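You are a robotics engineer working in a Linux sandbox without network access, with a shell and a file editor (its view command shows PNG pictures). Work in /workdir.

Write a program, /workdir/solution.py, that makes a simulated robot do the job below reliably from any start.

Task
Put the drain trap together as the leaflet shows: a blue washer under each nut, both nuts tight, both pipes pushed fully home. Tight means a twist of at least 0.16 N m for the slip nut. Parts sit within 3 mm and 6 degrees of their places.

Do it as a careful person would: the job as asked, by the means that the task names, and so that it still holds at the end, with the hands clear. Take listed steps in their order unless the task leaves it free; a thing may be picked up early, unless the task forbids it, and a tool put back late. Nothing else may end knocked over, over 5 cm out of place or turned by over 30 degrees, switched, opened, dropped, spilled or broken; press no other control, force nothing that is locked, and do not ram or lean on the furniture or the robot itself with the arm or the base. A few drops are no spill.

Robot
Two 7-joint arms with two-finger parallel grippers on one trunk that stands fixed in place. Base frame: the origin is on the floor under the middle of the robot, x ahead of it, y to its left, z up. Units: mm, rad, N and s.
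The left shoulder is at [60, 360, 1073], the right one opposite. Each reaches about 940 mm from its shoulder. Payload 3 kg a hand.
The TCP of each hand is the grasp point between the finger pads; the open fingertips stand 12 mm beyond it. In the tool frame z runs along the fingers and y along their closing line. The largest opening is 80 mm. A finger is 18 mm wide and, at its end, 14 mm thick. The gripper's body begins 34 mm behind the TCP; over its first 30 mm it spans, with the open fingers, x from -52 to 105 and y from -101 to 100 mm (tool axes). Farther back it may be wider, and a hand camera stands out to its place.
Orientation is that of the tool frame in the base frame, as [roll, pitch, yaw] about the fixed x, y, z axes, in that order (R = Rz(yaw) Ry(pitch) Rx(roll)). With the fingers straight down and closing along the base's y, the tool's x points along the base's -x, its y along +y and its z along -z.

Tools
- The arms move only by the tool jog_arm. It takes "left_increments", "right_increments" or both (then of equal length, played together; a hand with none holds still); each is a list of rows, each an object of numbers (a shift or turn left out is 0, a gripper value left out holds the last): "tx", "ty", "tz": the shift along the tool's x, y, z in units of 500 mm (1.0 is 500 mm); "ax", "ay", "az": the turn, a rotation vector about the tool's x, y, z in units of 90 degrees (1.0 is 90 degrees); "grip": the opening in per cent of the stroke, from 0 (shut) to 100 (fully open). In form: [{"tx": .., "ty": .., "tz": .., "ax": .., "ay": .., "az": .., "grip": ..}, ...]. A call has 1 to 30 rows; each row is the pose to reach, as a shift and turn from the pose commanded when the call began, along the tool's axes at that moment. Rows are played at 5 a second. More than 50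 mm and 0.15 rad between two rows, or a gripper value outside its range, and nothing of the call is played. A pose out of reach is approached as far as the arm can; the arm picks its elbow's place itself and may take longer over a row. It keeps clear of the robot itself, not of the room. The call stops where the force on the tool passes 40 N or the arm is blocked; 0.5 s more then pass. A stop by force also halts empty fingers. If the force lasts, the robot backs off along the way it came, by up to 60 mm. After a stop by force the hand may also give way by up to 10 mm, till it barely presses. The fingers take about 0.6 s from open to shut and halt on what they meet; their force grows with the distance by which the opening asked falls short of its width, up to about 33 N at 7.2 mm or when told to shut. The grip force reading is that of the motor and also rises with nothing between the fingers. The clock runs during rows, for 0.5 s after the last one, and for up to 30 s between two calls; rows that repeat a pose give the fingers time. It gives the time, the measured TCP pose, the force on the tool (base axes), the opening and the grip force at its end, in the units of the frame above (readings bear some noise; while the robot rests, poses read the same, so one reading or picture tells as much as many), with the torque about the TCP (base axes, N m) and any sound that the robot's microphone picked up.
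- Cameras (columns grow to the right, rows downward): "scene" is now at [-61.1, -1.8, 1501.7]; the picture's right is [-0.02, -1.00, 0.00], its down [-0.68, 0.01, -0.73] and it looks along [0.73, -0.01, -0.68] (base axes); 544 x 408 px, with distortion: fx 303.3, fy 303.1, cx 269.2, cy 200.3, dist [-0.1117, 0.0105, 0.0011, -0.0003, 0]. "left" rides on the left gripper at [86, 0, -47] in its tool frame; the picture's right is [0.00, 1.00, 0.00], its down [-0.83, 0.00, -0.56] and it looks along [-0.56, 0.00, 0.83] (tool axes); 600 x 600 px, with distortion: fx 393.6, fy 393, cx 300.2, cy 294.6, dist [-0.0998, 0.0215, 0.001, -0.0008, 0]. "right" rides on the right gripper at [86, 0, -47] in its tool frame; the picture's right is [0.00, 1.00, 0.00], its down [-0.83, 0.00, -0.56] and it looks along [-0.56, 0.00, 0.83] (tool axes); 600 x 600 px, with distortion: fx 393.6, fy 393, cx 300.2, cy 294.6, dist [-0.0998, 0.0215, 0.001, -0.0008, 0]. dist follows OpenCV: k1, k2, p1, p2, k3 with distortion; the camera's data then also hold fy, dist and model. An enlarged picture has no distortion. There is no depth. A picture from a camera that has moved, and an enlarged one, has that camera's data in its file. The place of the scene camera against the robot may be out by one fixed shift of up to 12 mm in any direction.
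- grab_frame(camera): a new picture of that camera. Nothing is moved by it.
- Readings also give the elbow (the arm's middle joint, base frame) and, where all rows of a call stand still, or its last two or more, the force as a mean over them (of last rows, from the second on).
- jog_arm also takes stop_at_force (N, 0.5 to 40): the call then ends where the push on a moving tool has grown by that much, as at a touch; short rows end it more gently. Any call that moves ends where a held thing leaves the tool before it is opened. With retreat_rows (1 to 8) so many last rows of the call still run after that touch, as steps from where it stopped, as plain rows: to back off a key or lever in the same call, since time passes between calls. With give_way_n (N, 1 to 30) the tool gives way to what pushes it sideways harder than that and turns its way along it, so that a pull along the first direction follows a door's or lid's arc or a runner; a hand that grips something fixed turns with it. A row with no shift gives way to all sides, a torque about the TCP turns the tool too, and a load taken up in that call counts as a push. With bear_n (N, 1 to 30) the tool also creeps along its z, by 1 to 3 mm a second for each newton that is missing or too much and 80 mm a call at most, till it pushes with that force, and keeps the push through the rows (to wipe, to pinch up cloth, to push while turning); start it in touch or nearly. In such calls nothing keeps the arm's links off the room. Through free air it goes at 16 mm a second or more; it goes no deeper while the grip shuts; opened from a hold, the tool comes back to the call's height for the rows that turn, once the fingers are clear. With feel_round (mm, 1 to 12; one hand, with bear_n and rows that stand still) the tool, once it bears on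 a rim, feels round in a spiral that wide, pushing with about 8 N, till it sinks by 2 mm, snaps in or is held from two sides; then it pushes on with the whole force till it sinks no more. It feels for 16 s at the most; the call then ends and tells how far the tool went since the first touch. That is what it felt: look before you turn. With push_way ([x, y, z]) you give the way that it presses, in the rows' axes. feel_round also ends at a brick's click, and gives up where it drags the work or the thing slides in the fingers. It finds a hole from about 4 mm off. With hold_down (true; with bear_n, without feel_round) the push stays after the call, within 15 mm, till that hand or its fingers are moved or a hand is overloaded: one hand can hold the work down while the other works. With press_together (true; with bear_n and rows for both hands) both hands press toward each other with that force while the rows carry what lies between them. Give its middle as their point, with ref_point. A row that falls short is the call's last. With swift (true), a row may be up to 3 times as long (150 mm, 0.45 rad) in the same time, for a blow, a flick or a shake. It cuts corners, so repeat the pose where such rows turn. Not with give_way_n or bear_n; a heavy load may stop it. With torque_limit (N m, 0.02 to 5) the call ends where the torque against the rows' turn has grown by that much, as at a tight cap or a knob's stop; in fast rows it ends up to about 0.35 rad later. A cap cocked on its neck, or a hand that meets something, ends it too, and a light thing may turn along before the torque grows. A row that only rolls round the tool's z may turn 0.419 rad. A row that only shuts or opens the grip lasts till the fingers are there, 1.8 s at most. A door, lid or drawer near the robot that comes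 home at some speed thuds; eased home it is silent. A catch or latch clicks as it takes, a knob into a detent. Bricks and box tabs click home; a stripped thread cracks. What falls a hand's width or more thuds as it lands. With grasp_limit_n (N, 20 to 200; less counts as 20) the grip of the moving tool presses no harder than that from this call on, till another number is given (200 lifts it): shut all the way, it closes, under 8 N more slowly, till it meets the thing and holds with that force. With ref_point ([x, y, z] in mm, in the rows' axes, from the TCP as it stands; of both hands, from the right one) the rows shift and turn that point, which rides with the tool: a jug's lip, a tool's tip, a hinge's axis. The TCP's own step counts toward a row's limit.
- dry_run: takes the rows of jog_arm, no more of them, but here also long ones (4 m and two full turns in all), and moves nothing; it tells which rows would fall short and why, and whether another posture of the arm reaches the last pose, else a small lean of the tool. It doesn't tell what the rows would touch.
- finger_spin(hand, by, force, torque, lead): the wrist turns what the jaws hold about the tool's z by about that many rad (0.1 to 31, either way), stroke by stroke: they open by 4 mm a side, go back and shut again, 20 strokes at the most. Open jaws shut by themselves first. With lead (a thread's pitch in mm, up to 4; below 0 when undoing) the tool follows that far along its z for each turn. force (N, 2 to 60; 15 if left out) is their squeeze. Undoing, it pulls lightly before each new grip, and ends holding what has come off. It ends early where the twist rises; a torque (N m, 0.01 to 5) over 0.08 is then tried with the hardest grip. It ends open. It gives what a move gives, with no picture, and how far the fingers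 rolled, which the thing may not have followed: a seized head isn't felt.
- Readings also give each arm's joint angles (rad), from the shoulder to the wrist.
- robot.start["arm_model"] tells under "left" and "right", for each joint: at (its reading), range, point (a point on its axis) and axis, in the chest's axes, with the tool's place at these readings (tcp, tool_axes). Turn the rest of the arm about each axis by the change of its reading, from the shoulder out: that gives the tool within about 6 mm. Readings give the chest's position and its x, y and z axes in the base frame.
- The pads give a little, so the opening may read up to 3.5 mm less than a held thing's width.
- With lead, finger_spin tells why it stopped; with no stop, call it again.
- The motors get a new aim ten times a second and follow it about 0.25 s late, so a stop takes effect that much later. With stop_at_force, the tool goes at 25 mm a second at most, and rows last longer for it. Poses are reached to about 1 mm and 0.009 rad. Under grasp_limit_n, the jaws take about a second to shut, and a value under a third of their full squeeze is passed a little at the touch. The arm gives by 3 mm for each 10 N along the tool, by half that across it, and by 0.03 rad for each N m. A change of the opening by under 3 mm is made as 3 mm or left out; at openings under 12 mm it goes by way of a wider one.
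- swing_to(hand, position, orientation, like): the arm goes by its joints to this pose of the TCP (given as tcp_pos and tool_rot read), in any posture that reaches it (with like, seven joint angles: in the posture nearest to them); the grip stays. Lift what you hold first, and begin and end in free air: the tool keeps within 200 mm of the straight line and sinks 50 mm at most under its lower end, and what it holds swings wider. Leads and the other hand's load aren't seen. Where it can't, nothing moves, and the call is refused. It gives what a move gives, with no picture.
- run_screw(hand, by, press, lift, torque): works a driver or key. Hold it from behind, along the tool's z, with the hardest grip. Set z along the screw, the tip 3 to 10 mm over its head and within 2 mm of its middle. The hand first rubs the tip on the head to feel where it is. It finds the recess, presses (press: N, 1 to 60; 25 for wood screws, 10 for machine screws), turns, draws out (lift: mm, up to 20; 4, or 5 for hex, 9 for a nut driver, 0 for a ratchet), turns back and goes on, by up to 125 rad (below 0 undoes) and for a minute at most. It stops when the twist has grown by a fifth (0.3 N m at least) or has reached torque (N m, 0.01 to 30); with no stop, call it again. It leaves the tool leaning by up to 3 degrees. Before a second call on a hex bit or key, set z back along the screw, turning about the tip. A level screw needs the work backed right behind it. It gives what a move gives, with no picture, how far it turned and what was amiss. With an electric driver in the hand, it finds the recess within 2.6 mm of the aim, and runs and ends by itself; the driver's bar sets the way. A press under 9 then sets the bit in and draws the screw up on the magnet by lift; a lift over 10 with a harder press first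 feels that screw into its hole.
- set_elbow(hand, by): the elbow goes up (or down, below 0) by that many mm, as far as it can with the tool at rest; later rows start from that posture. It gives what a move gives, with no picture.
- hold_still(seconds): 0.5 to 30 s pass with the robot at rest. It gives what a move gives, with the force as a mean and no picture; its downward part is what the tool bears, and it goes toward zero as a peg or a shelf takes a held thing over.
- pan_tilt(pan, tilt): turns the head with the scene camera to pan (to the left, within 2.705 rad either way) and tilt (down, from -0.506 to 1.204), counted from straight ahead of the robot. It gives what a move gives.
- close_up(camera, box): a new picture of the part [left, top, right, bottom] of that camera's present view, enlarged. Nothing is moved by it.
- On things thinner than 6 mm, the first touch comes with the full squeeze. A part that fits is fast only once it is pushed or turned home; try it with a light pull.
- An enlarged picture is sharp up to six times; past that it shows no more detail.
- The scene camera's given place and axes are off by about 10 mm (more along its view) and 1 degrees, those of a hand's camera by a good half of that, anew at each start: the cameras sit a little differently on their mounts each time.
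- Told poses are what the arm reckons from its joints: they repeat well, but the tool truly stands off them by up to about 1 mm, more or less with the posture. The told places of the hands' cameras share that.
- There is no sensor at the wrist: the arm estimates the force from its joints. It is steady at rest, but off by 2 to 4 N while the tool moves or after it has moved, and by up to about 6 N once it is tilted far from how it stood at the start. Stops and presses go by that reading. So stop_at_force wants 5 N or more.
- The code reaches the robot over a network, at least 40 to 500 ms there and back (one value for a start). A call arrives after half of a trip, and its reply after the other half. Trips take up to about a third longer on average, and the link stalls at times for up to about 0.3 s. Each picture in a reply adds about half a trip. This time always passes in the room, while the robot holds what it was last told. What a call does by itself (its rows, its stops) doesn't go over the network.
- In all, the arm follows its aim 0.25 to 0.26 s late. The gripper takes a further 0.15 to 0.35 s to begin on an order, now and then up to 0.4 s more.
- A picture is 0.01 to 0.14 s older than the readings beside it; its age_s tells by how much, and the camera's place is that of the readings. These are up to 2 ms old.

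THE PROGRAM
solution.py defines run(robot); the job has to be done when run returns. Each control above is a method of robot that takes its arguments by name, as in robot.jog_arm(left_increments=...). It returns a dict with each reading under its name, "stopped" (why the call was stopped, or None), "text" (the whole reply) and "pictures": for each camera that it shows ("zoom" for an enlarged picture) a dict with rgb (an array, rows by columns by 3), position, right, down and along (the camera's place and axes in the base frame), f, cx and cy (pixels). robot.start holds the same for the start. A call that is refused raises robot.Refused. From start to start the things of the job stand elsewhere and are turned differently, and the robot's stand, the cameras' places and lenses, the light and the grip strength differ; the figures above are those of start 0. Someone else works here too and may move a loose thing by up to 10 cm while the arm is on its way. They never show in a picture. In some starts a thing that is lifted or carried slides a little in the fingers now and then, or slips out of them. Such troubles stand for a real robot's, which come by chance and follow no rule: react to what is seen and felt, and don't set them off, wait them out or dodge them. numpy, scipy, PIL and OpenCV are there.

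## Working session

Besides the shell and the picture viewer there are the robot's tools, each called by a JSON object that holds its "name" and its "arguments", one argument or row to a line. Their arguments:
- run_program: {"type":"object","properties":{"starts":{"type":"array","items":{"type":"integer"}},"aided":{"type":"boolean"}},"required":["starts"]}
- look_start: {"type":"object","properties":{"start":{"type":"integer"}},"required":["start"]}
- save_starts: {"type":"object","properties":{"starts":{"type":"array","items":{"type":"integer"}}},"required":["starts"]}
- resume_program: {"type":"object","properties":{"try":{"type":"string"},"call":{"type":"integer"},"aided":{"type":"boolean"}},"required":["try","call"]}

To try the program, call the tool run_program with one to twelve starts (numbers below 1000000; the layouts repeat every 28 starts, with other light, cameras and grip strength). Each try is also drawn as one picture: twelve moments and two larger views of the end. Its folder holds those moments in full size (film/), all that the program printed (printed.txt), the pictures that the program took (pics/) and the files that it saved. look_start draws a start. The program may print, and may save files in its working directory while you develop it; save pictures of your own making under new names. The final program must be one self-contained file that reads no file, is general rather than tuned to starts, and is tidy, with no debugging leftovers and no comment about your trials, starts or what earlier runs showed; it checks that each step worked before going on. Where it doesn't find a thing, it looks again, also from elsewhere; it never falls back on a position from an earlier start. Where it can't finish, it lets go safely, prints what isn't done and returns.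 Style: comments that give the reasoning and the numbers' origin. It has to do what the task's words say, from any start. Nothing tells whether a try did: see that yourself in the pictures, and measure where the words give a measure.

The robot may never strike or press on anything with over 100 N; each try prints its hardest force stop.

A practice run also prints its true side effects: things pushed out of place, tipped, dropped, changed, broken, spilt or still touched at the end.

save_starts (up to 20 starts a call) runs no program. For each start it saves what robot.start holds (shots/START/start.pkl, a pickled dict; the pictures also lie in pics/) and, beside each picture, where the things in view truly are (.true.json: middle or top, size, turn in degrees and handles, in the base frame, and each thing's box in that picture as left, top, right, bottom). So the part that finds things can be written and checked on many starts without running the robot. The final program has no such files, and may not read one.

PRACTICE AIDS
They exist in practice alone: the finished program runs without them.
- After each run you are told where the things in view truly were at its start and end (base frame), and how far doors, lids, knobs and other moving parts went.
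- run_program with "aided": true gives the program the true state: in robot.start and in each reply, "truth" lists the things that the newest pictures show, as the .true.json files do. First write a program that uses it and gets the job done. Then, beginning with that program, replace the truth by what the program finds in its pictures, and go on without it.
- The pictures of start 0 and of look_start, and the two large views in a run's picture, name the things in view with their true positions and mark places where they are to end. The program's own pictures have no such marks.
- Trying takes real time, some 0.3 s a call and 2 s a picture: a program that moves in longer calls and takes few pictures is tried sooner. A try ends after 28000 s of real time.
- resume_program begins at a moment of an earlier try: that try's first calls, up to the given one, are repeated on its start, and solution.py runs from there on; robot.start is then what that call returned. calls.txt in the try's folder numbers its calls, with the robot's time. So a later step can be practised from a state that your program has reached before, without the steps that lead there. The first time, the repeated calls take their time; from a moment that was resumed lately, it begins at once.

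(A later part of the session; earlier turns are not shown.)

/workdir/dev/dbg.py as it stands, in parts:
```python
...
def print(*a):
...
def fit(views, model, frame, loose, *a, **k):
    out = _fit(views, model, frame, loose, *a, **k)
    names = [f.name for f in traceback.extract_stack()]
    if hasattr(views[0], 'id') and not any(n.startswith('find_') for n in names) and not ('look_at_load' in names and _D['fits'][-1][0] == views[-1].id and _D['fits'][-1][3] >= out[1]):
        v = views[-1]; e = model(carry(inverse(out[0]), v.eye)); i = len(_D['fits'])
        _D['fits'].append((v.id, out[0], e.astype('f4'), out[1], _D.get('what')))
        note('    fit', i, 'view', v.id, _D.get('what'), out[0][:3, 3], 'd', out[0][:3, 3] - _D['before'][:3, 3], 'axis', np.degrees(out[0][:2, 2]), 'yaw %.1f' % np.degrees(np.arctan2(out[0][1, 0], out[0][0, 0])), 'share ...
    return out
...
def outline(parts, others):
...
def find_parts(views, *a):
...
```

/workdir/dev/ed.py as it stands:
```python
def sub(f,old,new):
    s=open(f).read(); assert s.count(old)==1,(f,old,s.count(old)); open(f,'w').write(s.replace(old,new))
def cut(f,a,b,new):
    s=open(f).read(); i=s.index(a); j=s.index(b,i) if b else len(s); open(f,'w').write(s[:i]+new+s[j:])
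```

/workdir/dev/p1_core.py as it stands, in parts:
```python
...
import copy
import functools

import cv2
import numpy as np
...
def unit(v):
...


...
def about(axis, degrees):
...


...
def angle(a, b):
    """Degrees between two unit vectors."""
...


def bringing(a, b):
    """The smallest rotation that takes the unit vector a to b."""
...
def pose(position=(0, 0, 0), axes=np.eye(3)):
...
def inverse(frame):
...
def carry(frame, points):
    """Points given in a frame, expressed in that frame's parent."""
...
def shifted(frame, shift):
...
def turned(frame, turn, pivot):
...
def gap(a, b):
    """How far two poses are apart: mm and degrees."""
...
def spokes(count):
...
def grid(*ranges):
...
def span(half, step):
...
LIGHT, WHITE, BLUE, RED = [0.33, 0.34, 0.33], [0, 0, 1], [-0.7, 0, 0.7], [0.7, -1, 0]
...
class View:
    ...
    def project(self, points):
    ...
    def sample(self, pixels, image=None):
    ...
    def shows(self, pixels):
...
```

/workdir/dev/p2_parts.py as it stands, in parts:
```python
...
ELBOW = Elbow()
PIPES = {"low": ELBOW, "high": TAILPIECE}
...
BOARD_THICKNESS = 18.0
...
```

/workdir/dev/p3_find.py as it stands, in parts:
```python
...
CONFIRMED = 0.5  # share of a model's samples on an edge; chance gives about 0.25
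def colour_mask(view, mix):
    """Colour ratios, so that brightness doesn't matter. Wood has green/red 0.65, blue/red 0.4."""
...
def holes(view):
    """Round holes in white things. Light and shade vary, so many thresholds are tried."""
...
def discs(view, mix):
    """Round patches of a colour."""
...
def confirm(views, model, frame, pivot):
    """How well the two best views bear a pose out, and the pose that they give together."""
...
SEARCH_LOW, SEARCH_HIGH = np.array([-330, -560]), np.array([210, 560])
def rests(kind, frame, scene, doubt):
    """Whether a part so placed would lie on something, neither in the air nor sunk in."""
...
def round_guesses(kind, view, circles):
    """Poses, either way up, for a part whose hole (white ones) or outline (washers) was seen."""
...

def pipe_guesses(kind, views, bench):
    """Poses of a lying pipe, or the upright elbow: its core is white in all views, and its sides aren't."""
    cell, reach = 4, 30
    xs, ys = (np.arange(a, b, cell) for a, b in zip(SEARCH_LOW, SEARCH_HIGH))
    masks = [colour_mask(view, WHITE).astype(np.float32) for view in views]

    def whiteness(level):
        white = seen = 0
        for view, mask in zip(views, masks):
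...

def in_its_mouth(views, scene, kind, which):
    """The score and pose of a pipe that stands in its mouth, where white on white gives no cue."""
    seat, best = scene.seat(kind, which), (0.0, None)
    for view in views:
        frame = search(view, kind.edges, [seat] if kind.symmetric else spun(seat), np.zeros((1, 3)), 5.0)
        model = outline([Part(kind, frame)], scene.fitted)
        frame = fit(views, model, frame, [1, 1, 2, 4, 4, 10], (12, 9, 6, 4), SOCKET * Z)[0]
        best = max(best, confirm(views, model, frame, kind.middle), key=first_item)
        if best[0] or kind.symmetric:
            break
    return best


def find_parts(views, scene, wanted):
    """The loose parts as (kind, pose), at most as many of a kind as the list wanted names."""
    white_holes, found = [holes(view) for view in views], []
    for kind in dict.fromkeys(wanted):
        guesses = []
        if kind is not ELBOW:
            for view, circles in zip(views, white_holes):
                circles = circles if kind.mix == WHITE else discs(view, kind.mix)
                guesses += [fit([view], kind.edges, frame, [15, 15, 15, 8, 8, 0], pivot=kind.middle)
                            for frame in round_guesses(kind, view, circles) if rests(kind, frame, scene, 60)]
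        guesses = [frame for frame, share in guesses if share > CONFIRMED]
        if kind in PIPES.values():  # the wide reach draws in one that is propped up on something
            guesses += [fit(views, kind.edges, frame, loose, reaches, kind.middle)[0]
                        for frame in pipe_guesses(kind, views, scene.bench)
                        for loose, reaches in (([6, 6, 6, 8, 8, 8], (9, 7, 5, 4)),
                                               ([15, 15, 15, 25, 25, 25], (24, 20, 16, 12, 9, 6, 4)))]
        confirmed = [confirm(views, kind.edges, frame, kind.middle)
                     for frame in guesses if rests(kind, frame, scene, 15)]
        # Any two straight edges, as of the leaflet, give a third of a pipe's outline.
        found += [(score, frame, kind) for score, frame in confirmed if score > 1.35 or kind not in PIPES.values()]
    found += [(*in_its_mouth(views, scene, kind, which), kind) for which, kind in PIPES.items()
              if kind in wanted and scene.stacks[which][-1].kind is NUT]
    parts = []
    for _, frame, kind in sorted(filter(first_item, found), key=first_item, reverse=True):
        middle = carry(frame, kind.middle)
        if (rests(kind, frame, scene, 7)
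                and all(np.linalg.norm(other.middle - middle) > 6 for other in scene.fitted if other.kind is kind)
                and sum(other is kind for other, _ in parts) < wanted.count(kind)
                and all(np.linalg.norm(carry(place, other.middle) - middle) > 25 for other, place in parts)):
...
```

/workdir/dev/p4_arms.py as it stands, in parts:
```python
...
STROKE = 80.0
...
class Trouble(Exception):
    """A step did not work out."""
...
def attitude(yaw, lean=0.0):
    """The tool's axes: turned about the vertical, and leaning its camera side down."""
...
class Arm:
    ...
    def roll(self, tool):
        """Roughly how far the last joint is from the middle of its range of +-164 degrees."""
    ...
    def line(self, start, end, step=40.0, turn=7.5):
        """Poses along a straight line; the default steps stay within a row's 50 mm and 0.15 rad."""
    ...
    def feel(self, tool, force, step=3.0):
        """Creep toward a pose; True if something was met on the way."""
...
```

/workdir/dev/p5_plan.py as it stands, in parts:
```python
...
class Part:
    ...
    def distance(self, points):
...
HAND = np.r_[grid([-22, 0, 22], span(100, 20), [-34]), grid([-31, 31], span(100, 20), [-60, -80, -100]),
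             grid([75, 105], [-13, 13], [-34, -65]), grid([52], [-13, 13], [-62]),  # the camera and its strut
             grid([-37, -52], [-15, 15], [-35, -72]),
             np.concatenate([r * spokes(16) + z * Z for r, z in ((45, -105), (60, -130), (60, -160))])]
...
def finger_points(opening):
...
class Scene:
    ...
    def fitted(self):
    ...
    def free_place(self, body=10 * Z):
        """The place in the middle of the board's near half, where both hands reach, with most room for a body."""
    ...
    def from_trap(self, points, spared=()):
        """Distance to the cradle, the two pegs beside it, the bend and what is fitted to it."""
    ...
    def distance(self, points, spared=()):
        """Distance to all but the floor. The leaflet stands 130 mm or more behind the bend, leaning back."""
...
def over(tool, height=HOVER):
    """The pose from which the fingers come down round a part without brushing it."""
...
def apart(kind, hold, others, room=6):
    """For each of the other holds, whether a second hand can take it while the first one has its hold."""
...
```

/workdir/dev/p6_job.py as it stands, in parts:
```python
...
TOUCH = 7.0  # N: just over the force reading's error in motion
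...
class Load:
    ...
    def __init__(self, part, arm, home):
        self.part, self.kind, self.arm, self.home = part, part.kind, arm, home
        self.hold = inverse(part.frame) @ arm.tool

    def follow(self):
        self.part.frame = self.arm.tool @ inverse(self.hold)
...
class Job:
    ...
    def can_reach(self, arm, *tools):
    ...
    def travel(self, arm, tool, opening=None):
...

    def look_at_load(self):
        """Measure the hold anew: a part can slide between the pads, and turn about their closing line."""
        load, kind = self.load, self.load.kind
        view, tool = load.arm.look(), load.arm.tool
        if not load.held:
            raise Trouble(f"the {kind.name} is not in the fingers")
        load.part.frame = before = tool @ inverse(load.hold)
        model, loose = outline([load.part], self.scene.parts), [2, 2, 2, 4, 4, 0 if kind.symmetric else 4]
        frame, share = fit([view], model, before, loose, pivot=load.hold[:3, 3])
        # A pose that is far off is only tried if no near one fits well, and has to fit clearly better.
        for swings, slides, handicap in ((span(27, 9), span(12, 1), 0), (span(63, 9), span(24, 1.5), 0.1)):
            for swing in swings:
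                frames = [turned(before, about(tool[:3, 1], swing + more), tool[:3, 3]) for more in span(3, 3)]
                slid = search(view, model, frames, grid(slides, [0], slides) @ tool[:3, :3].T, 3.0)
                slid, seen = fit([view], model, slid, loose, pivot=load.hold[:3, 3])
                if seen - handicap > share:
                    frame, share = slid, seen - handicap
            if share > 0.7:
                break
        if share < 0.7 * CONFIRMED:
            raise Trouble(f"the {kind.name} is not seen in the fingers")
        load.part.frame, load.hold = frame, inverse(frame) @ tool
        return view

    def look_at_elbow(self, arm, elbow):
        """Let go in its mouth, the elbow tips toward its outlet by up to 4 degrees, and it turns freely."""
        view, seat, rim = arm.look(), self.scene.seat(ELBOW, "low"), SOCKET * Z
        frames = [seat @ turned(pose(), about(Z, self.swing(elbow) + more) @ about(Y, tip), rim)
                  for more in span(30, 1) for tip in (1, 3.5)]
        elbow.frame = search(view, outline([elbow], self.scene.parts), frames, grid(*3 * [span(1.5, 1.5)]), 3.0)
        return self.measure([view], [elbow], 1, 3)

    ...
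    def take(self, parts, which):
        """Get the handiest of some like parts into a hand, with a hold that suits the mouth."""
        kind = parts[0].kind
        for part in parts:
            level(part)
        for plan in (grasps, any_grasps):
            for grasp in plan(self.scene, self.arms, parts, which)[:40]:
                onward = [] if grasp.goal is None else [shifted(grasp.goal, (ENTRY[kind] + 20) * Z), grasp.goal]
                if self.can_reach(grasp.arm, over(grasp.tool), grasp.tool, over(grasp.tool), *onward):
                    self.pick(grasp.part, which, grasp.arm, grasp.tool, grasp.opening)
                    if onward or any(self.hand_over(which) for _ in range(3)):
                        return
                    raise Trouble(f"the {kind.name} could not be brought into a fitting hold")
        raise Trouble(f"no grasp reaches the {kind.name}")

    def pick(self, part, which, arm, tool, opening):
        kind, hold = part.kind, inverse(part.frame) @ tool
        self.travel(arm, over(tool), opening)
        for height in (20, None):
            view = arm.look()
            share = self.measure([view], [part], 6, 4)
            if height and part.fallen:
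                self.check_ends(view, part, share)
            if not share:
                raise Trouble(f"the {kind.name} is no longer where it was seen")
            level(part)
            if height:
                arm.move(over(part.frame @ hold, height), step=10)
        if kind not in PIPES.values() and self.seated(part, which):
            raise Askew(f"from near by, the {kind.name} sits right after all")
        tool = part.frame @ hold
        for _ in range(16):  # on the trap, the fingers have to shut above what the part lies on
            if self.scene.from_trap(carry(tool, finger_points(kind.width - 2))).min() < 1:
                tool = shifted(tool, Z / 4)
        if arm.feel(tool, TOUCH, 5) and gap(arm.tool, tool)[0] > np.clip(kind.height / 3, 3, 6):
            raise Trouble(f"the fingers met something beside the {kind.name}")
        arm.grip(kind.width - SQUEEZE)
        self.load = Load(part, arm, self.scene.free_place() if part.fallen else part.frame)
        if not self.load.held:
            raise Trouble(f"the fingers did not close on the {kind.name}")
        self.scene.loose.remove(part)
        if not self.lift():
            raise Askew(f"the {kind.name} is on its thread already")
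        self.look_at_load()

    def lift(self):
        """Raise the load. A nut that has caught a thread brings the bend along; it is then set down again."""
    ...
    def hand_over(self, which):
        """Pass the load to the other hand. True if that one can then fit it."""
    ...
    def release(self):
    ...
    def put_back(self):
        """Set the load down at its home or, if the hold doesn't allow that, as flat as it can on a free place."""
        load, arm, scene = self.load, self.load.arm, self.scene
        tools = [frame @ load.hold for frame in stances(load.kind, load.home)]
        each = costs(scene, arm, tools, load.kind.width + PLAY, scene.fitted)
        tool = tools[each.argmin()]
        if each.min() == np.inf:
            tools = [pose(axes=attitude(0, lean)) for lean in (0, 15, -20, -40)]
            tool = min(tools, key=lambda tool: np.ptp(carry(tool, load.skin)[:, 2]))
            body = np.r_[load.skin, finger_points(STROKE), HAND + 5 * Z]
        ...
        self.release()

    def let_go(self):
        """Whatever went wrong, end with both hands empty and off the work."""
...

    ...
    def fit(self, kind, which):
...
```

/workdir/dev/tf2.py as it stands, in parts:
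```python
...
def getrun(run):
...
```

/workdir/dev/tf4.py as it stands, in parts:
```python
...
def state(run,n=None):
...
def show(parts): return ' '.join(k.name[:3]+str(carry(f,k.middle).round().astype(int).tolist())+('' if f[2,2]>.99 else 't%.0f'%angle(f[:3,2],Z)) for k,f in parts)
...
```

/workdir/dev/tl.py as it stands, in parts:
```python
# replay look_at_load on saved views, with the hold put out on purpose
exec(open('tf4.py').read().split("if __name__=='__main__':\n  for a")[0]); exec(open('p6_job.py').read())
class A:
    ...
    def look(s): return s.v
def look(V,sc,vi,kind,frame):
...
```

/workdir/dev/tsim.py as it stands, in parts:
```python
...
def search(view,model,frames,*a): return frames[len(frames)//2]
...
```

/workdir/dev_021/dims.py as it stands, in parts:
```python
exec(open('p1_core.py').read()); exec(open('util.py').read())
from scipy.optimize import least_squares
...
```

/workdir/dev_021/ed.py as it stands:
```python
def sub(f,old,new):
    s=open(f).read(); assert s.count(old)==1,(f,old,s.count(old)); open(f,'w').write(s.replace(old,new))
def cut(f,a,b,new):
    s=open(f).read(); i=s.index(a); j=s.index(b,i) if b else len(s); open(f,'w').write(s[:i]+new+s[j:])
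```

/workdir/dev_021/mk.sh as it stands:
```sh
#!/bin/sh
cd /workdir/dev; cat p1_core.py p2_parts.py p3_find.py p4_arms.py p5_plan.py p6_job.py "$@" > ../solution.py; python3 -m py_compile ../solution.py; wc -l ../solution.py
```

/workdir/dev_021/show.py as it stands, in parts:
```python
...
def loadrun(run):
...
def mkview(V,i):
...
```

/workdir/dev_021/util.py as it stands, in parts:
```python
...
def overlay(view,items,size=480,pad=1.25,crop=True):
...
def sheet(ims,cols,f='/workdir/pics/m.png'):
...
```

```bash
cd /workdir/dev && python3 - <<'E'
exec(open('ed.py').read())
f='p6_job.py'
cut(f,'    def look_at_load(self):','    def look_at_elbow','''    def look_at_load(self):
        """Measure the hold anew."""
        load, view = self.load, self.load.arm.look()
        if not load.held:
            raise Trouble(f"the {load.kind.name} is not in the fingers")
        load.follow()
        frame, share = find_in_hand(view, load.arm.tool, load.part, self.scene)
        if share < 0.7 * CONFIRMED:
            raise Trouble(f"the {load.kind.name} is not seen in the fingers")
        load.found(frame, share)
        return view

    def held_the_right_way(self):
        """Look at a new load. Only from as near as this does the chamfer surely tell the elbow's ends apart."""
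        load, view = self.load, self.look_at_load()
        if load.kind is ELBOW:
            frame, share = find_in_hand(view, load.arm.tool, Part(ELBOW, load.part.frame @ ELBOW.swap), self.scene)
            if share > load.share + 0.1:  # the nearer end's rim makes a quarter of the outline
                load.found(frame, share)
                return False
        return True

''')
sub(f,'''        self.hold = inverse(part.frame) @ arm.tool

''','''        self.found(part.frame, 0)

    def found(self, frame, share):
        self.part.frame, self.hold, self.share = frame, inverse(frame) @ self.arm.tool, share

''')
sub(f,'''                    self.pick(grasp.part, which, grasp.arm, grasp.tool, grasp.opening)
                    if onward or any(self.hand_over(which) for _ in range(3)):
''','''                    self.pick(grasp.part, which, grasp.arm, grasp.tool, grasp.opening)
                    if (self.held_the_right_way() and onward) or any(self.hand_over(which) for _ in range(5)):
''')
sub(f,'''is on its thread already")
        self.look_at_load()
''','''is on its thread already")
''')
sub(f,'''        self.look_at_load()
        return fitting
''','''        return self.held_the_right_way() and fitting
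''')
cut(f,'        tool = tools[each.argmin()]\n','    def let_go','''        tools = [tools[each.argmin()]] if each.min() < np.inf else []
        body = np.r_[load.skin, finger_points(STROKE), HAND + 5 * Z]
        leaning = [pose(axes=attitude(0, lean)) for lean in (0, 15, -20, -40)]
        for tool in sorted(leaning, key=lambda tool: np.ptp(carry(tool, load.skin)[:, 2])):
            tool = shifted(tool, -carry(tool, body)[:, 2].min() * Z)
            tools.append(scene.free_place(carry(tool, body)) @ tool)
        tool = next((tool for tool in tools if self.can_reach(arm, over(tool), tool)), tools[0])
        self.travel(arm, over(tool))
        arm.feel(shifted(tool, -2 * Z), TOUCH)
        self.release()

''')
f='p3_find.py'
s=open(f).read().rstrip('\n')
open(f,'w').write(s+'''


def find_in_hand(view, tool, part, scene):
    """The pose and share of a held part, which can slide between the pads and turn about their closing line."""
    model, pivot = outline([part], scene.parts), (inverse(part.frame) @ tool)[:3, 3]
    loose = [2, 2, 2, 4, 4, 0 if part.kind.symmetric else 4]
    frame, share = fit([view], model, part.frame, loose, pivot=pivot)
    # A pose that is far off is only tried if no near one fits well, and has to fit clearly better.
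    for swings, slides, handicap in ((span(27, 9), span(12, 1), 0), (span(63, 9), span(24, 1.5), 0.1)):
        for swing in swings:
            frames = [turned(part.frame, about(tool[:3, 1], swing + more), tool[:3, 3]) for more in span(3, 3)]
            slid = search(view, model, frames, grid(slides, [0], slides) @ tool[:3, :3].T, 3.0)
            slid, seen = fit([view], model, slid, loose, pivot=pivot)
            if seen - handicap > share:
                frame, share = slid, seen - handicap
        if share > 0.7:
            break
    return frame, share


''')
E
grep -n "look_at_load" dbg.py; sed -i "s/not any(n.startswith('find_') for n in names)/not any(n.startswith('find_') and n != 'find_in_hand' for n in names)/; s/'look_at_load' in names/'find_in_hand' in names/" dbg.py
cat > th2.py <<'E'
import sys
exec(open('tl.py').read().split("if sys.argv[1]=='37'")[0])
for a in sys.argv[1:]:
    run,vs=a.split(':'); V,F=loadrun(run); out=[]
    for vi in map(int,vs.split(',')):
        fr=[f[1] for f in F if f[0]==vi and f[4]=='outlet_elbow'][0]; sc,_=state(run,V[vi][5]); v=mkview(V,vi); t=time.time()
        f1,s1=find_in_hand(v,v.tool,Part(ELBOW,fr),sc); f2,s2=find_in_hand(v,v.tool,Part(ELBOW,f1@ELBOW.swap),sc)
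        out.append('v%d %.2f|%.2f (%.1f/%.1f) %.0fs'%(vi,s1,s2,*gap(f2,fr@ELBOW.swap),time.time()-t))
    print(run,'; '.join(out),flush=True)
E
OMP_NUM_THREADS=1 python3 th2.py 026_start33:60,67,69,71 026_start37:51,58,60 026_start48:53,62 026_start50:58,60,62 026_start51:65,67 026_start56:70,72,74 026_start60:71,73 026_start49:31,77,84; python3 show.py 026_start49 3 400 98 99 102 026_start56 v74 v70 026_start33 v67
```

```text
45:    if hasattr(views[0], 'id') and not any(n.startswith('find_') for n in names) and not ('look_at_load' in names and _D['fits'][-1][0] == views[-1].id and _D['fits'][-1][3] >= out[1]):
026_start33 v60 0.94|0.85 (1.9/1.2) 2s; v67 1.00|1.00 (0.0/0.0) 1s; v69 0.77|0.80 (0.4/0.1) 2s; v71 0.99|0.98 (1.8/0.5) 2s
026_start37 v51 0.95|0.77 (2.0/0.8) 2s; v58 1.00|0.75 (1.2/1.5) 2s; v60 0.98|0.99 (1.8/0.6) 1s
026_start48 v53 0.89|0.77 (4.2/1.7) 2s; v62 0.80|0.97 (0.2/0.5) 2s
026_start50 v58 0.96|0.84 (2.2/1.2) 2s; v60 0.77|0.75 (22.3/11.3) 1s; v62 0.94|1.00 (1.9/0.4) 2s
026_start51 v65 0.98|0.98 (0.0/0.1) 1s; v67 0.68|1.00 (0.7/0.4) 4s
026_start56 v70 0.97|0.97 (0.0/0.0) 1s; v72 0.98|0.99 (1.6/1.5) 2s; v74 0.81|1.00 (0.3/0.4) 2s
026_start60 v71 1.00|1.00 (0.0/0.2) 1s; v73 0.91|0.86 (1.9/0.6) 1s
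026_start49 v31 0.92|0.79 (1.9/1.2) 2s; v77 0.91|0.82 (5.4/2.9) 2s; v84 0.55|0.44 (14.3/15.8) 5s
```

View /workdir/pics/m.png

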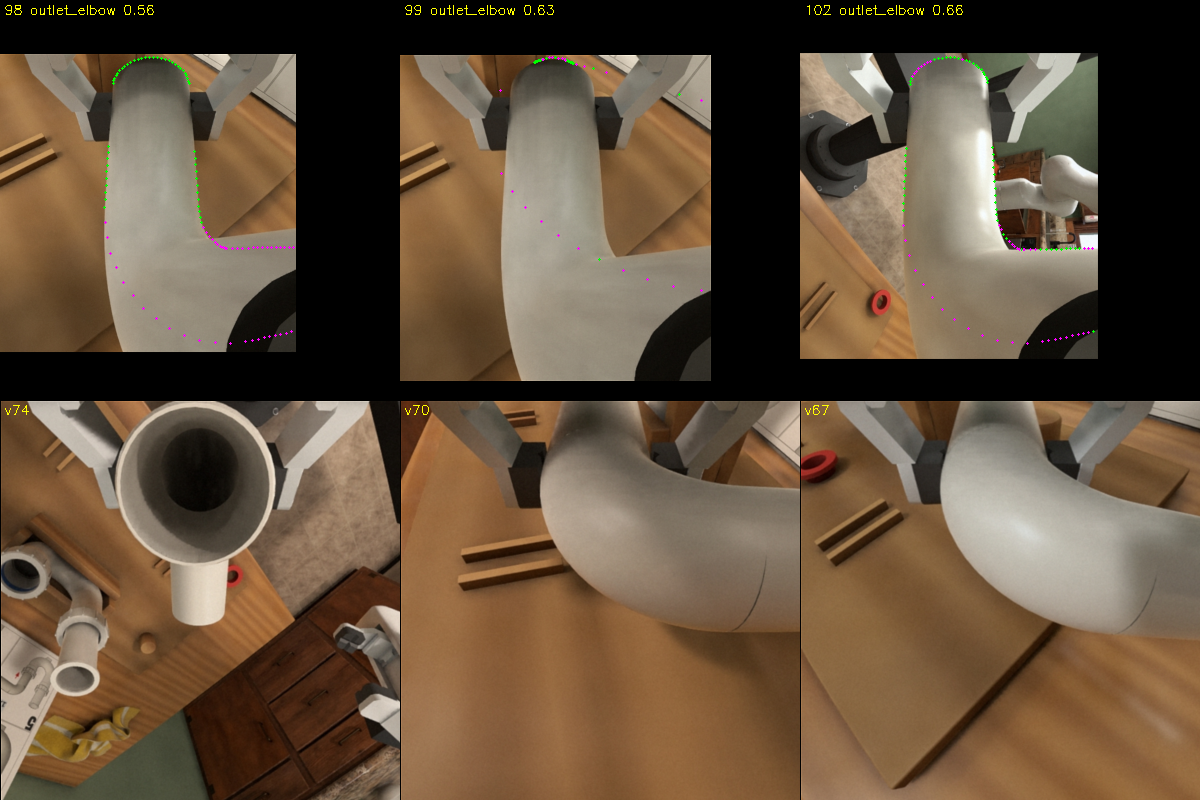

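```bash
cd /workdir/dev && f(){ sed -n "$1p" ../runs/026_start49/log.txt | sed -e 's/ T \[[^]]*\]//' -e 's/_attempt2\///; s/attempt\///' -e 's/  */ /g' | cut -c1-170; }; f 538,558 | grep -v move; python3 show.py 026_start49 3 400 v78 v79 v80 v81 95 97
```

```text
 TRUE outlet elbow [717.0, -238.0, 814.0] yaw 47.0 tilt 116 [735.0, 893.0]
 TRUE slip nut [794.0, 61.0, 905.0] yaw 71.0 tilt 0 [895.0, 915.0]
 TRUE slip nut [793.0, -29.0, 875.0] yaw -27.0 tilt 0 [865.0, 885.0]
 321 937.7 insert/lower/_xtravel/grip r [793.7, -91.8, 1029.6] y90.3 t17.2 F [-0.5, 0.1, 0.5] E [332.2, -278.9, 1234.0] o 46.6 0.1 ['stops so far: 1, the hardest at 40 N'
 TRUE outlet elbow [722.0, -226.0, 814.0] yaw 54.0 tilt 162 [743.0, 884.0]
PRINT (let fall on purpose: outlet elbow)
 322 942.1 let_go/grip r [793.7, -91.8, 1029.6] y90.3 t17.2 F [-0.5, 0.0, 0.5] E [332.2, -278.9, 1234.0] o 56.7 0.1 ['stops so far: 1, the hardest at 40 N']
find_parts [78, 79, 80, 81] 32s
 red washer [599.58 220.63 764.79] [0. 0.01 1. ]
 outlet elbow [ 734.41 -237.38 772.46] [-0.81 0.57 0.1 ]
 fit 95 view 82 outlet_elbow [ 774.53 -300.69 760.5 ] d [ 0.49 0.62 -0.06] axis [-46.68 32.8 ] yaw 53.9 share 0.55
 fit 96 view 82 outlet_elbow [ 748.92 -171.84 785.98] d [-2.75 -3.76 -1.19] axis [-33.09 -45.63] yaw -35.0 share 0.45
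 fit 97 view 83 outlet_elbow [ 774.53 -300.88 761.7 ] d [-0. -0.19 1.2 ] axis [-46.66 32.99] yaw 54.0 share 0.76
 337 994.2 fit/take/pick/feel r {'stop_at_force': 7.0} [741.9, -181.3, 787.0] y52.4 t11.1 F [0.8, -0.1, -1.0] E [331.9, -231.8, 1199.9] o 53.6 0.0 ['stops so far: 1, the 
```

View /workdir/pics/m.png

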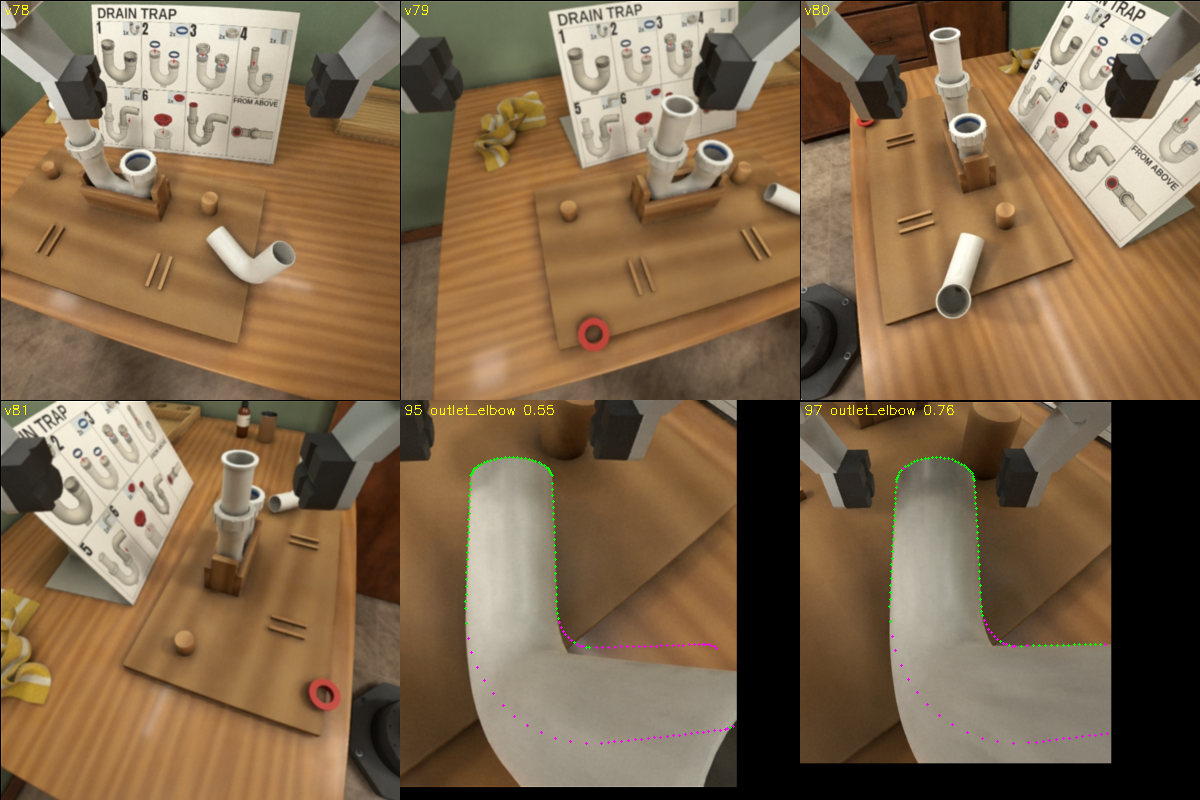

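```bash
cd /workdir/dev && python3 - <<'E'
exec(open('ed.py').read())
f='p3_find.py'
sub(f,'''def in_its_mouth(''','''def rolled(views, frames):
    """The likeliest guess at the elbow, rolled about a leg or onto its two ends: it need not lie flat."""
    frame = max(frames, key=lambda frame: fit(views, ELBOW.edges, frame, np.zeros(6), (2.5,))[1])
    for pivot, axis in ((0 * Z, Z), (ELBOW.outlet, X), (0 * Z, unit(ELBOW.outlet))):
        tries = [frame @ turned(pose(), about(axis, degrees), pivot) for degrees in range(0, 360, 6)]
        yield from (search(view, ELBOW.edges, tries, grid(*3 * [span(4, 4)]), 5.0) for view in views)


def in_its_mouth(''')
cut(f,'''        if kind in PIPES.values():  # the wide reach''','''        # Any two straight''','''        if kind in PIPES.values():
            guesses += drawn_onto(views, kind, pipe_guesses(kind, views, scene.bench))
        confirmed = resting(kind, guesses)
        if kind is ELBOW and guesses and all(score < 1.7 for score, _ in confirmed):
            confirmed += resting(kind, drawn_onto(views, kind, rolled(views, guesses)))
''')
sub(f,'''def rolled(''','''def drawn_onto(views, kind, frames):
    """Rough poses of a pipe, fitted. The wide reach draws in one that is propped up on something."""
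    return [fit(views, kind.edges, frame, loose, reaches, kind.middle)[0] for frame in frames
            for loose, reaches in (([6, 6, 6, 8, 8, 8], (9, 7, 5, 4)),
                                   ([15, 15, 15, 25, 25, 25], (24, 20, 16, 12, 9, 6, 4)))]


def rolled(''')
sub(f,'''    white_holes, found = [holes''','''    def resting(kind, frames):
        return [confirm(views, kind.edges, frame, kind.middle) for frame in frames if rests(kind, frame, scene, 15)]

    white_holes, found = [holes''')
E
cat tf2.py | head -20; for r in 49 55; do grep -n "find_parts" -A2 ../runs/026_start$r/log.txt | grep "find_parts" | tr '\n' ';'; echo; done; grep "TRUE outlet" ../runs/026_start55/log.txt | tail -1
```

```text
import sys,time,re
exec(open('show.py').read().split("if __name__")[0])
for f in('p3_find','p4_arms','p5_plan'): exec(open(f+'.py').read())
KIND={k.name:k for k in(MOUTH,BLUE_WASHER,RED_WASHER,NUT,TAILPIECE,ELBOW)}
def getrun(run):
    V,F=loadrun(run); L=open(f'../runs/{run}/log.txt').read()
    m=re.findall(r'bench .*array\(\[(.*?)\]\), array\(\[(.*?)\]',L)[0]
    sc=Scene(pose(eval(m[0]),rotation(np.radians(eval(m[1])))))
    ids=[eval(x) for x in re.findall(r'find_parts (\[.*?\])',L)]
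    return V,sc,ids
if __name__=='__main__':
  for run in('022_start12','022_start14'):
    V,sc,ids=getrun(run); views=[mkview(V,i) for i in [i for i in ids if len(i)==6][-1]]
    for g in pipe_guesses(ELBOW,views,sc.bench):
        print(carry(g,ELBOW.middle),g[:3,0],end=' ')
        for loose,re_ in (([6,6,6,8,8,8],(9,7,5,4)),([15]*3+[25]*3,(16,16,12,12,9,7,5,4)),([15]*3+[25]*3,(24,20,16,12,9,7,5,4))):
            f,sh=fit(views,ELBOW.edges,g,loose,re_,ELBOW.middle); print('| %.2f %.2f'%(sh,confirm(views,ELBOW.edges,f,ELBOW.middle)[0]),end=' ')
        print(carry(f,ELBOW.middle),f[:3,1])
21:find_parts [2, 3, 4, 5, 6, 7] 321s;126:find_parts [25, 26, 27, 28] 98s;185:find_parts [37, 38, 39, 40] 111s;550:find_parts [78, 79, 80, 81] 32s;
21:find_parts [2, 3, 4, 5, 6, 7] 331s;117:find_parts [25, 26, 27, 28] 111s;449:find_parts [63, 64, 65, 66] 59s;455:find_parts [63, 64, 65, 66, 67, 68] 38s;460:find_parts [63, 64, 65, 66, 67, 68, 69, 70] 50s;464:find_parts [63, 64, 65, 66, 67, 68, 69, 70, 71, 72] 82s;468:find_parts [63, 64, 65, 66, 67, 68, 69, 70, 71, 72, 73, 74] 60s;475:find_parts [75, 76, 77, 78] 19s;481:find_parts [75, 76, 77, 78, 79, 80] 31s;486:find_parts [75, 76, 77, 78, 79, 80, 81, 82] 39s;490:find_parts [75, 76, 77, 78, 79, 80, 81, 82, 83, 84] 41s;494:find_parts [75, 76, 77, 78, 79, 80, 81, 82, 83, 84, 85, 86] 100s;501:find_parts [87, 88, 89, 90] 21s;507:find_parts [87, 88, 89, 90, 91, 92] 31s;513:find_parts [87, 88, 89, 90, 91, 92, 93, 94] 48s;517:find_parts [87, 88, 89, 90, 91, 92, 93, 94, 95, 96] 92s;521:find_parts [87, 88, 89, 90, 91, 92, 93, 94, 95, 96, 97, 98] 60s;528:find_parts [99, 100, 101, 102] 34s;534:find_parts [99, 100, 101, 102, 103, 104] 48s;539:find_parts [99, 100, 101, 102, 103, 104, 105, 106] 45s;543:find_parts [99, 100, 101, 102, 103, 104, 105, 106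, 107, 108] 44s;547:find_parts [99, 100, 101, 102, 103, 104, 105, 106, 107, 108, 109, 110] 63s;554:find_parts [111, 112, 113, 114] 21s;560:find_parts [111, 112, 113, 114, 115, 116] 24s;565:find_parts [111, 112, 113, 114, 115, 116, 117, 118] 32s;569:find_parts [111, 112, 113, 114, 115, 116, 117, 118, 119, 120] 49s;573:find_parts [111, 112, 113, 114, 115, 116, 117, 118, 119, 120, 121, 122] 55s;580:find_parts [123, 124, 125, 126] 14s;586:find_parts [123, 124, 125, 126, 127, 128] 31s;591:find_parts [123, 124, 125, 126, 127, 128, 129, 130] 36s;595:find_parts [123, 124, 125, 126, 127, 128, 129, 130, 131, 132] 48s;599:find_parts [123, 124, 125, 126, 127, 128, 129, 130, 131, 132, 133, 134] 47s;
      TRUE outlet elbow [807.0, -93.0, 785.0] yaw -111.0 tilt 47 [702.0, 868.0]
```

```bash
cd /workdir/dev && export OMP_NUM_THREADS=1; cat > tf7.py <<'E'
exec(open('tf4.py').read().split("if __name__=='__main__':\n  for a")[0])
for run in sys.argv[1:]:
    V,sc,ids=getrun(run); L=open(f'../runs/{run}/log.txt').read()
    if 'DROP outlet' not in L: continue
    post=L[L.index('DROP outlet'):]; I=eval(re.findall(r'find_parts (\[.*?\])',post)[0])
    tr=re.findall(r'TRUE outlet.*',post[:post.index('find_parts')])[-1]
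    sc,wanted=state(run,V[I[0]][5]); views=[mkview(V,i) for i in I]
    t=time.time(); P=find_parts(views,sc,[ELBOW])
    print(run,tr[18:],'|',show(P),[('%.2f'%confirm(views,ELBOW.edges,f,ELBOW.middle)[0],'yaw%.0f'%np.degrees(np.arctan2(f[1,0],f[0,0])),'swapped t%.0f'%angle((f@ELBOW.swap)[:3,2],Z)) for k,f in P],'%.0fs'%(time.time()-t),flush=True)
E
(python3 tf7.py 026_start49 026_start33 026_start37 026_start46 026_start48 026_start50 > o1.txt &  python3 tf7.py 026_start55 026_start51 026_start52 026_start54 026_start56 026_start60 > o2.txt; wait); cat o1.txt o2.txt
```

```text
026_start49 [722.0, -226.0, 814.0] yaw 54.0 tilt 162 [743.0, 884.0] | out[734, -237, 773]t86 [('1.36', 'yaw54', 'swapped t100')] 32s
026_start33 [724.0, -186.0, 770.0] yaw -47.0 tilt 87 [735.0, 805.0] | out[711, -188, 774]t87 [('2.00', 'yaw-48', 'swapped t75')] 15s
026_start37 [670.0, -157.0, 777.0] yaw 49.0 tilt 90 [758.0, 796.0] | out[674, -172, 777]t90 [('2.00', 'yaw49', 'swapped t90')] 14s
026_start46 [793.0, -20.0, 902.0] yaw -91.0 tilt 4 [840.0, 964.0] | out[793, -13, 914] [('1.75', 'yaw-91', 'swapped t87')] 21s
026_start48 [796.0, -217.0, 856.0] yaw 13.0 tilt 91 [797.0, 915.0] |  [] 18s
026_start50 [829.0, -246.0, 777.0] yaw -151.0 tilt 90 [758.0, 796.0] | out[843, -254, 775]t89 [('1.53', 'yaw-151', 'swapped t90')] 20s
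026_start55 [807.0, -93.0, 785.0] yaw -111.0 tilt 47 [702.0, 868.0] |  [] 31s
026_start51 [750.0, -140.0, 777.0] yaw -26.0 tilt 90 [758.0, 796.0] | out[738, -148, 778]t90 [('1.84', 'yaw-26', 'swapped t90')] 17s
026_start52 [961.0, -240.0, 759.0] yaw 82.0 tilt 90 [740.0, 778.0] | out[952, -251, 758]t91 [('1.75', 'yaw-7', 'swapped t90')] 18sTraceback (most recent call last):
  File "/workdir/dev/tf7.py", line 6, in <module>
    tr=re.findall(r'TRUE outlet.*',post[:post.index('find_parts')])[-1]
       ~~~~~~~~~~~~~~~~~~~~~~~~~~~~~~~~~~~~~~~~~~~~~~~~~~~~~~~~~~~~^^^^
IndexError: list index out of range
```

```bash
cd /workdir/dev && export OMP_NUM_THREADS=1; cat > tf8.py <<'E'
exec(open('tf4.py').read().split("if __name__=='__main__':\n  for a")[0])
ims=[]
for run in sys.argv[1:]:
    V,sc,ids=getrun(run); L=open(f'../runs/{run}/log.txt').read()
    post=L[L.index('DROP outlet'):]; I=eval(re.findall(r'find_parts (\[.*?\])',post)[0])
    sc,wanted=state(run,V[I[0]][5]); views=[mkview(V,i) for i in I]
    G=drawn_onto(views,ELBOW,pipe_guesses(ELBOW,views,sc.bench))
    sh=[fit(views, ELBOW.edges, f, np.zeros(6), (2.5,))[1] for f in G]
    for i in np.argsort(sh)[::-1][:8]: print(run,'%.2f'%sh[i],carry(G[i],ELBOW.middle),rests(ELBOW,G[i],sc,15),np.array([fit([v], ELBOW.edges, G[i], np.zeros(6), (2.5,))[1] for v in views]))
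    ims+=[overlay(v,[(G[np.argmax(sh)],ELBOW.edges)],300,crop=False) for v in views]
sheet(ims,4)
E
python3 tf8.py 026_start49 026_start55
```

```text
026_start49 0.63 [ 731.33 -231.45  757.79] False [0.61 0.64 0.56 0.71]
026_start49 0.55 [ 733.99 -237.58  773.03] True [0.64 0.57 0.45 0.56]
026_start49 0.47 [ 732.29 -243.54  767.69] True [0.64 0.59 0.31 0.37]
026_start49 0.45 [ 735.03 -241.29  765.27] True [0.56 0.5  0.35 0.41]
026_start49 0.35 [979.58  95.82 757.18] False [0.35 0.54 0.32 0.25]
026_start49 0.31 [1014.2  -207.81  751.58] False [0.44 0.29 0.32 0.23]
026_start49 0.31 [988.11  92.45 753.87] False [0.44 0.29 0.34 0.24]
026_start49 0.27 [ 985.2  -171.06  776.35] False [0.25 0.32 0.24 0.29]
026_start55 0.35 [989.87 153.03 763.27] False [0.48 0.42 0.21 0.28]
026_start55 0.34 [987.87 152.2  763.68] False [0.47 0.4  0.2  0.26]
026_start55 0.32 [1018.21  170.47  760.66] False [0.38 0.33 0.2  0.34]
026_start55 0.32 [1020.42  166.15  759.2 ] True [0.34 0.3  0.26 0.35]
026_start55 0.30 [989.59 153.3  761.04] True [0.26 0.41 0.23 0.3 ]
026_start55 0.29 [993.97 152.56 757.27] False [0.31 0.39 0.17 0.29]
026_start55 0.29 [1019.36  164.32  757.99] False [0.32 0.27 0.18 0.34]
026_start55 0.28 [1008.02  162.39  784.12] False [0.32 0.28 0.3  0.24]
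```

View /workdir/pics/m.png

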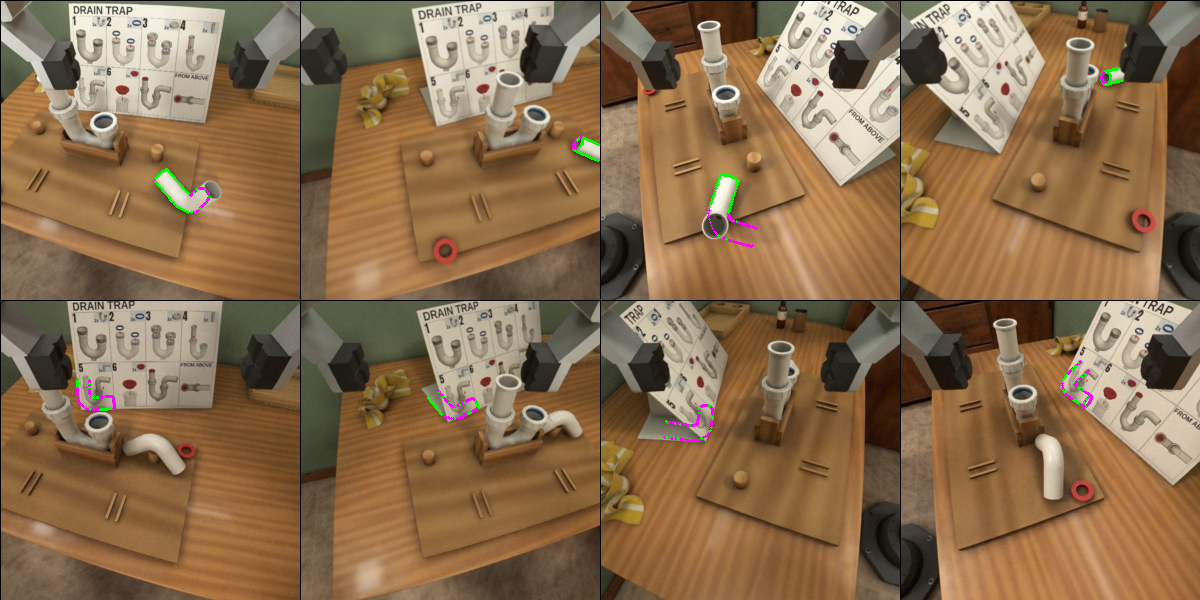

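```bash
cd /workdir/dev && export OMP_NUM_THREADS=1; cp p3_find.py p3_rolled.bak; python3 - <<'E'
exec(open('ed.py').read())
f='p3_find.py'
cut(f,'def pipe_guesses(','def in_its_mouth(','''def pipe_guesses(kind, views, scene, ups):
    """Poses of a pipe with one of some directions up, likeliest first: its core is white, and its sides aren't."""
    cell, found = 4, []
    xs, ys = (np.arange(a, b, cell) for a, b in zip(SEARCH_LOW, SEARCH_HIGH))
    masks = [colour_mask(view, WHITE).astype(np.float32) for view in views]

    @functools.cache
    def whiteness(level):
        """For each cell of a level, how well the views agree that it is white. The trap itself doesn't count."""
        points, white, seen = carry(scene.bench, grid(xs, ys, [level])).reshape(len(xs), len(ys), 3), 0, 0
        for view, mask in zip(views, masks):
            at = view.project(points)
            white, seen = white + view.sample(at, mask) * view.shows(at), seen + view.shows(at)
        return cv2.blur((white / np.maximum(seen, 2)) ** 2 * (scene.from_trap(points) > 0), (5, 5))

    line = ELBOW.line[2::4] if kind is ELBOW else np.arange(12, 100, 12)[:, None] * Z
    for up, floor in itertools.product(ups, (0, -BOARD_THICKNESS)):
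        stance, peaks = turned(pose(-kind.middle), bringing(up, Z), 0 * Z), []
        stance = shifted(stance, Z * (floor - carry(stance, kind.skin)[:, 2].min()))
        core = carry(stance, line)
        sides = (core[::2, None] + 32 * spokes(8)).reshape(-1, 3)
        sides = sides[Part(kind, stance).distance(sides) > 8]
        for yaw in range(0, 360, 10):
            inside, beside = (np.mean([np.roll(whiteness(2 * cell * round(k / 2)), (-round(i), -round(j)), (0, 1))
                                       for i, j, k in points @ about(Z, yaw).T / cell], 0) for points in (core, sides))
            match = inside - beside
            i, j = np.unravel_index(match.argmax(), match.shape)
            peaks.append((match.max(), scene.bench @ pose([xs[i], ys[j], 0], about(Z, yaw)) @ stance))
        found += [peak for i, peak in enumerate(peaks) if peak[0] >= max(0.4, peaks[i - 1][0], peaks[i - 35][0])]
    return [frame for _, frame in sorted(found, key=first_item, reverse=True)]


def find_pipe(kind, views, scene):
    """The score and pose of a lying tailpiece or of the elbow, which mostly stands or lies flat but can rest anyhow."""
    best, anyhow = (0.0, None), [unit(up) for up in grid(*3 * [span(1, 1)]) if up.any()]
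    for ups in ([Z], [Y, -Y], anyhow) if kind is ELBOW else ([Y],):
        for guess in pipe_guesses(kind, views, scene, ups)[:12]:
            for loose, reaches in (([6, 6, 6, 8, 8, 8], (9, 7, 5, 4)),  # the wide reach draws in one that is propped up
                                   ([15, 15, 15, 25, 25, 25], (24, 20, 16, 12, 9, 6, 4))):
                frame = fit(views, kind.edges, guess, loose, reaches, kind.middle)[0]
                if rests(kind, frame, scene, 15):
                    best = max(best, confirm(views, kind.edges, frame, kind.middle), key=first_item)
                if best[0] > 1.8:
                    return best
    return best if best[0] > 1.35 else (0.0, None)  # any two straight edges give a third of a pipe's outline


''')
cut(f,'''    def resting(kind''','''    found += [(*in_its_mouth''','''    white_holes, found = [holes(view) for view in views], []
    for kind in dict.fromkeys(wanted):
        if kind in PIPES.values():
            found.append((*find_pipe(kind, views, scene), kind))
        for view, circles in zip(views, white_holes) if kind is not ELBOW else ():
            circles = circles if kind.mix == WHITE else discs(view, kind.mix)
            guesses = [fit([view], kind.edges, frame, [15, 15, 15, 8, 8, 0], pivot=kind.middle)
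                       for frame in round_guesses(kind, view, circles) if rests(kind, frame, scene, 60)]
            found += [(*confirm(views, kind.edges, frame, kind.middle), kind)
                      for frame, share in guesses if share > CONFIRMED and rests(kind, frame, scene, 15)]
''')
sub('p1_core.py','import functools\n','import functools\nimport itertools\n')
E
sed -i "s/    tr=re.findall(r'TRUE outlet.\*',post\[:post.index('find_parts')\])\[-1\]/    tr=(['']+re.findall(r'TRUE outlet.*',post[:post.index('find_parts')]))[-1]/" tf7.py
(python3 tf7.py 026_start49 026_start33 026_start37 026_start46 026_start48 026_start50 > o1.txt &  python3 tf7.py 026_start55 026_start51 026_start52 026_start54 026_start56 026_start60 > o2.txt; wait); cat o1.txt o2.txt
```

```text
026_start49 [722.0, -226.0, 814.0] yaw 54.0 tilt 162 [743.0, 884.0] |  [] 29s
026_start33 [724.0, -186.0, 770.0] yaw -47.0 tilt 87 [735.0, 805.0] | out[711, -188, 774]t87 [('2.00', 'yaw-48', 'swapped t75')] 8s
026_start37 [670.0, -157.0, 777.0] yaw 49.0 tilt 90 [758.0, 796.0] | out[668, -172, 777]t90 [('1.99', 'yaw138', 'swapped t90')] 9s
026_start46 [793.0, -20.0, 902.0] yaw -91.0 tilt 4 [840.0, 964.0] | out[793, -13, 914] [('1.75', 'yaw-91', 'swapped t87')] 31s
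026_start48 [796.0, -217.0, 856.0] yaw 13.0 tilt 91 [797.0, 915.0] |  [] 29s
026_start50 [829.0, -246.0, 777.0] yaw -151.0 tilt 90 [758.0, 796.0] | out[843, -254, 775]t89 [('1.53', 'yaw-151', 'swapped t90')] 31s
026_start55 [807.0, -93.0, 785.0] yaw -111.0 tilt 47 [702.0, 868.0] | out[810, -93, 797]t45 [('2.00', 'yaw90', 'swapped t47')] 30s
026_start51 [750.0, -140.0, 777.0] yaw -26.0 tilt 90 [758.0, 796.0] | out[738, -148, 778]t90 [('1.84', 'yaw-26', 'swapped t90')] 11s
026_start52 [961.0, -240.0, 759.0] yaw 82.0 tilt 90 [740.0, 778.0] | out[952, -251, 758]t91 [('1.76', 'yaw-7', 'swapped t90')] 27s
026_start54  | out[792, 0, 912] [('0.00', 'yaw85', 'swapped t87')] 26s
026_start56 [752.0, -137.0, 777.0] yaw -14.0 tilt 90 [758.0, 796.0] | out[739, -142, 777]t90 [('1.95', 'yaw76', 'swapped t89')] 9s
026_start60 [648.0, -211.0, 759.0] yaw -36.0 tilt 90 [740.0, 778.0] | out[644, -198, 760]t92 [('1.66', 'yaw-125', 'swapped t88')] 32s
```

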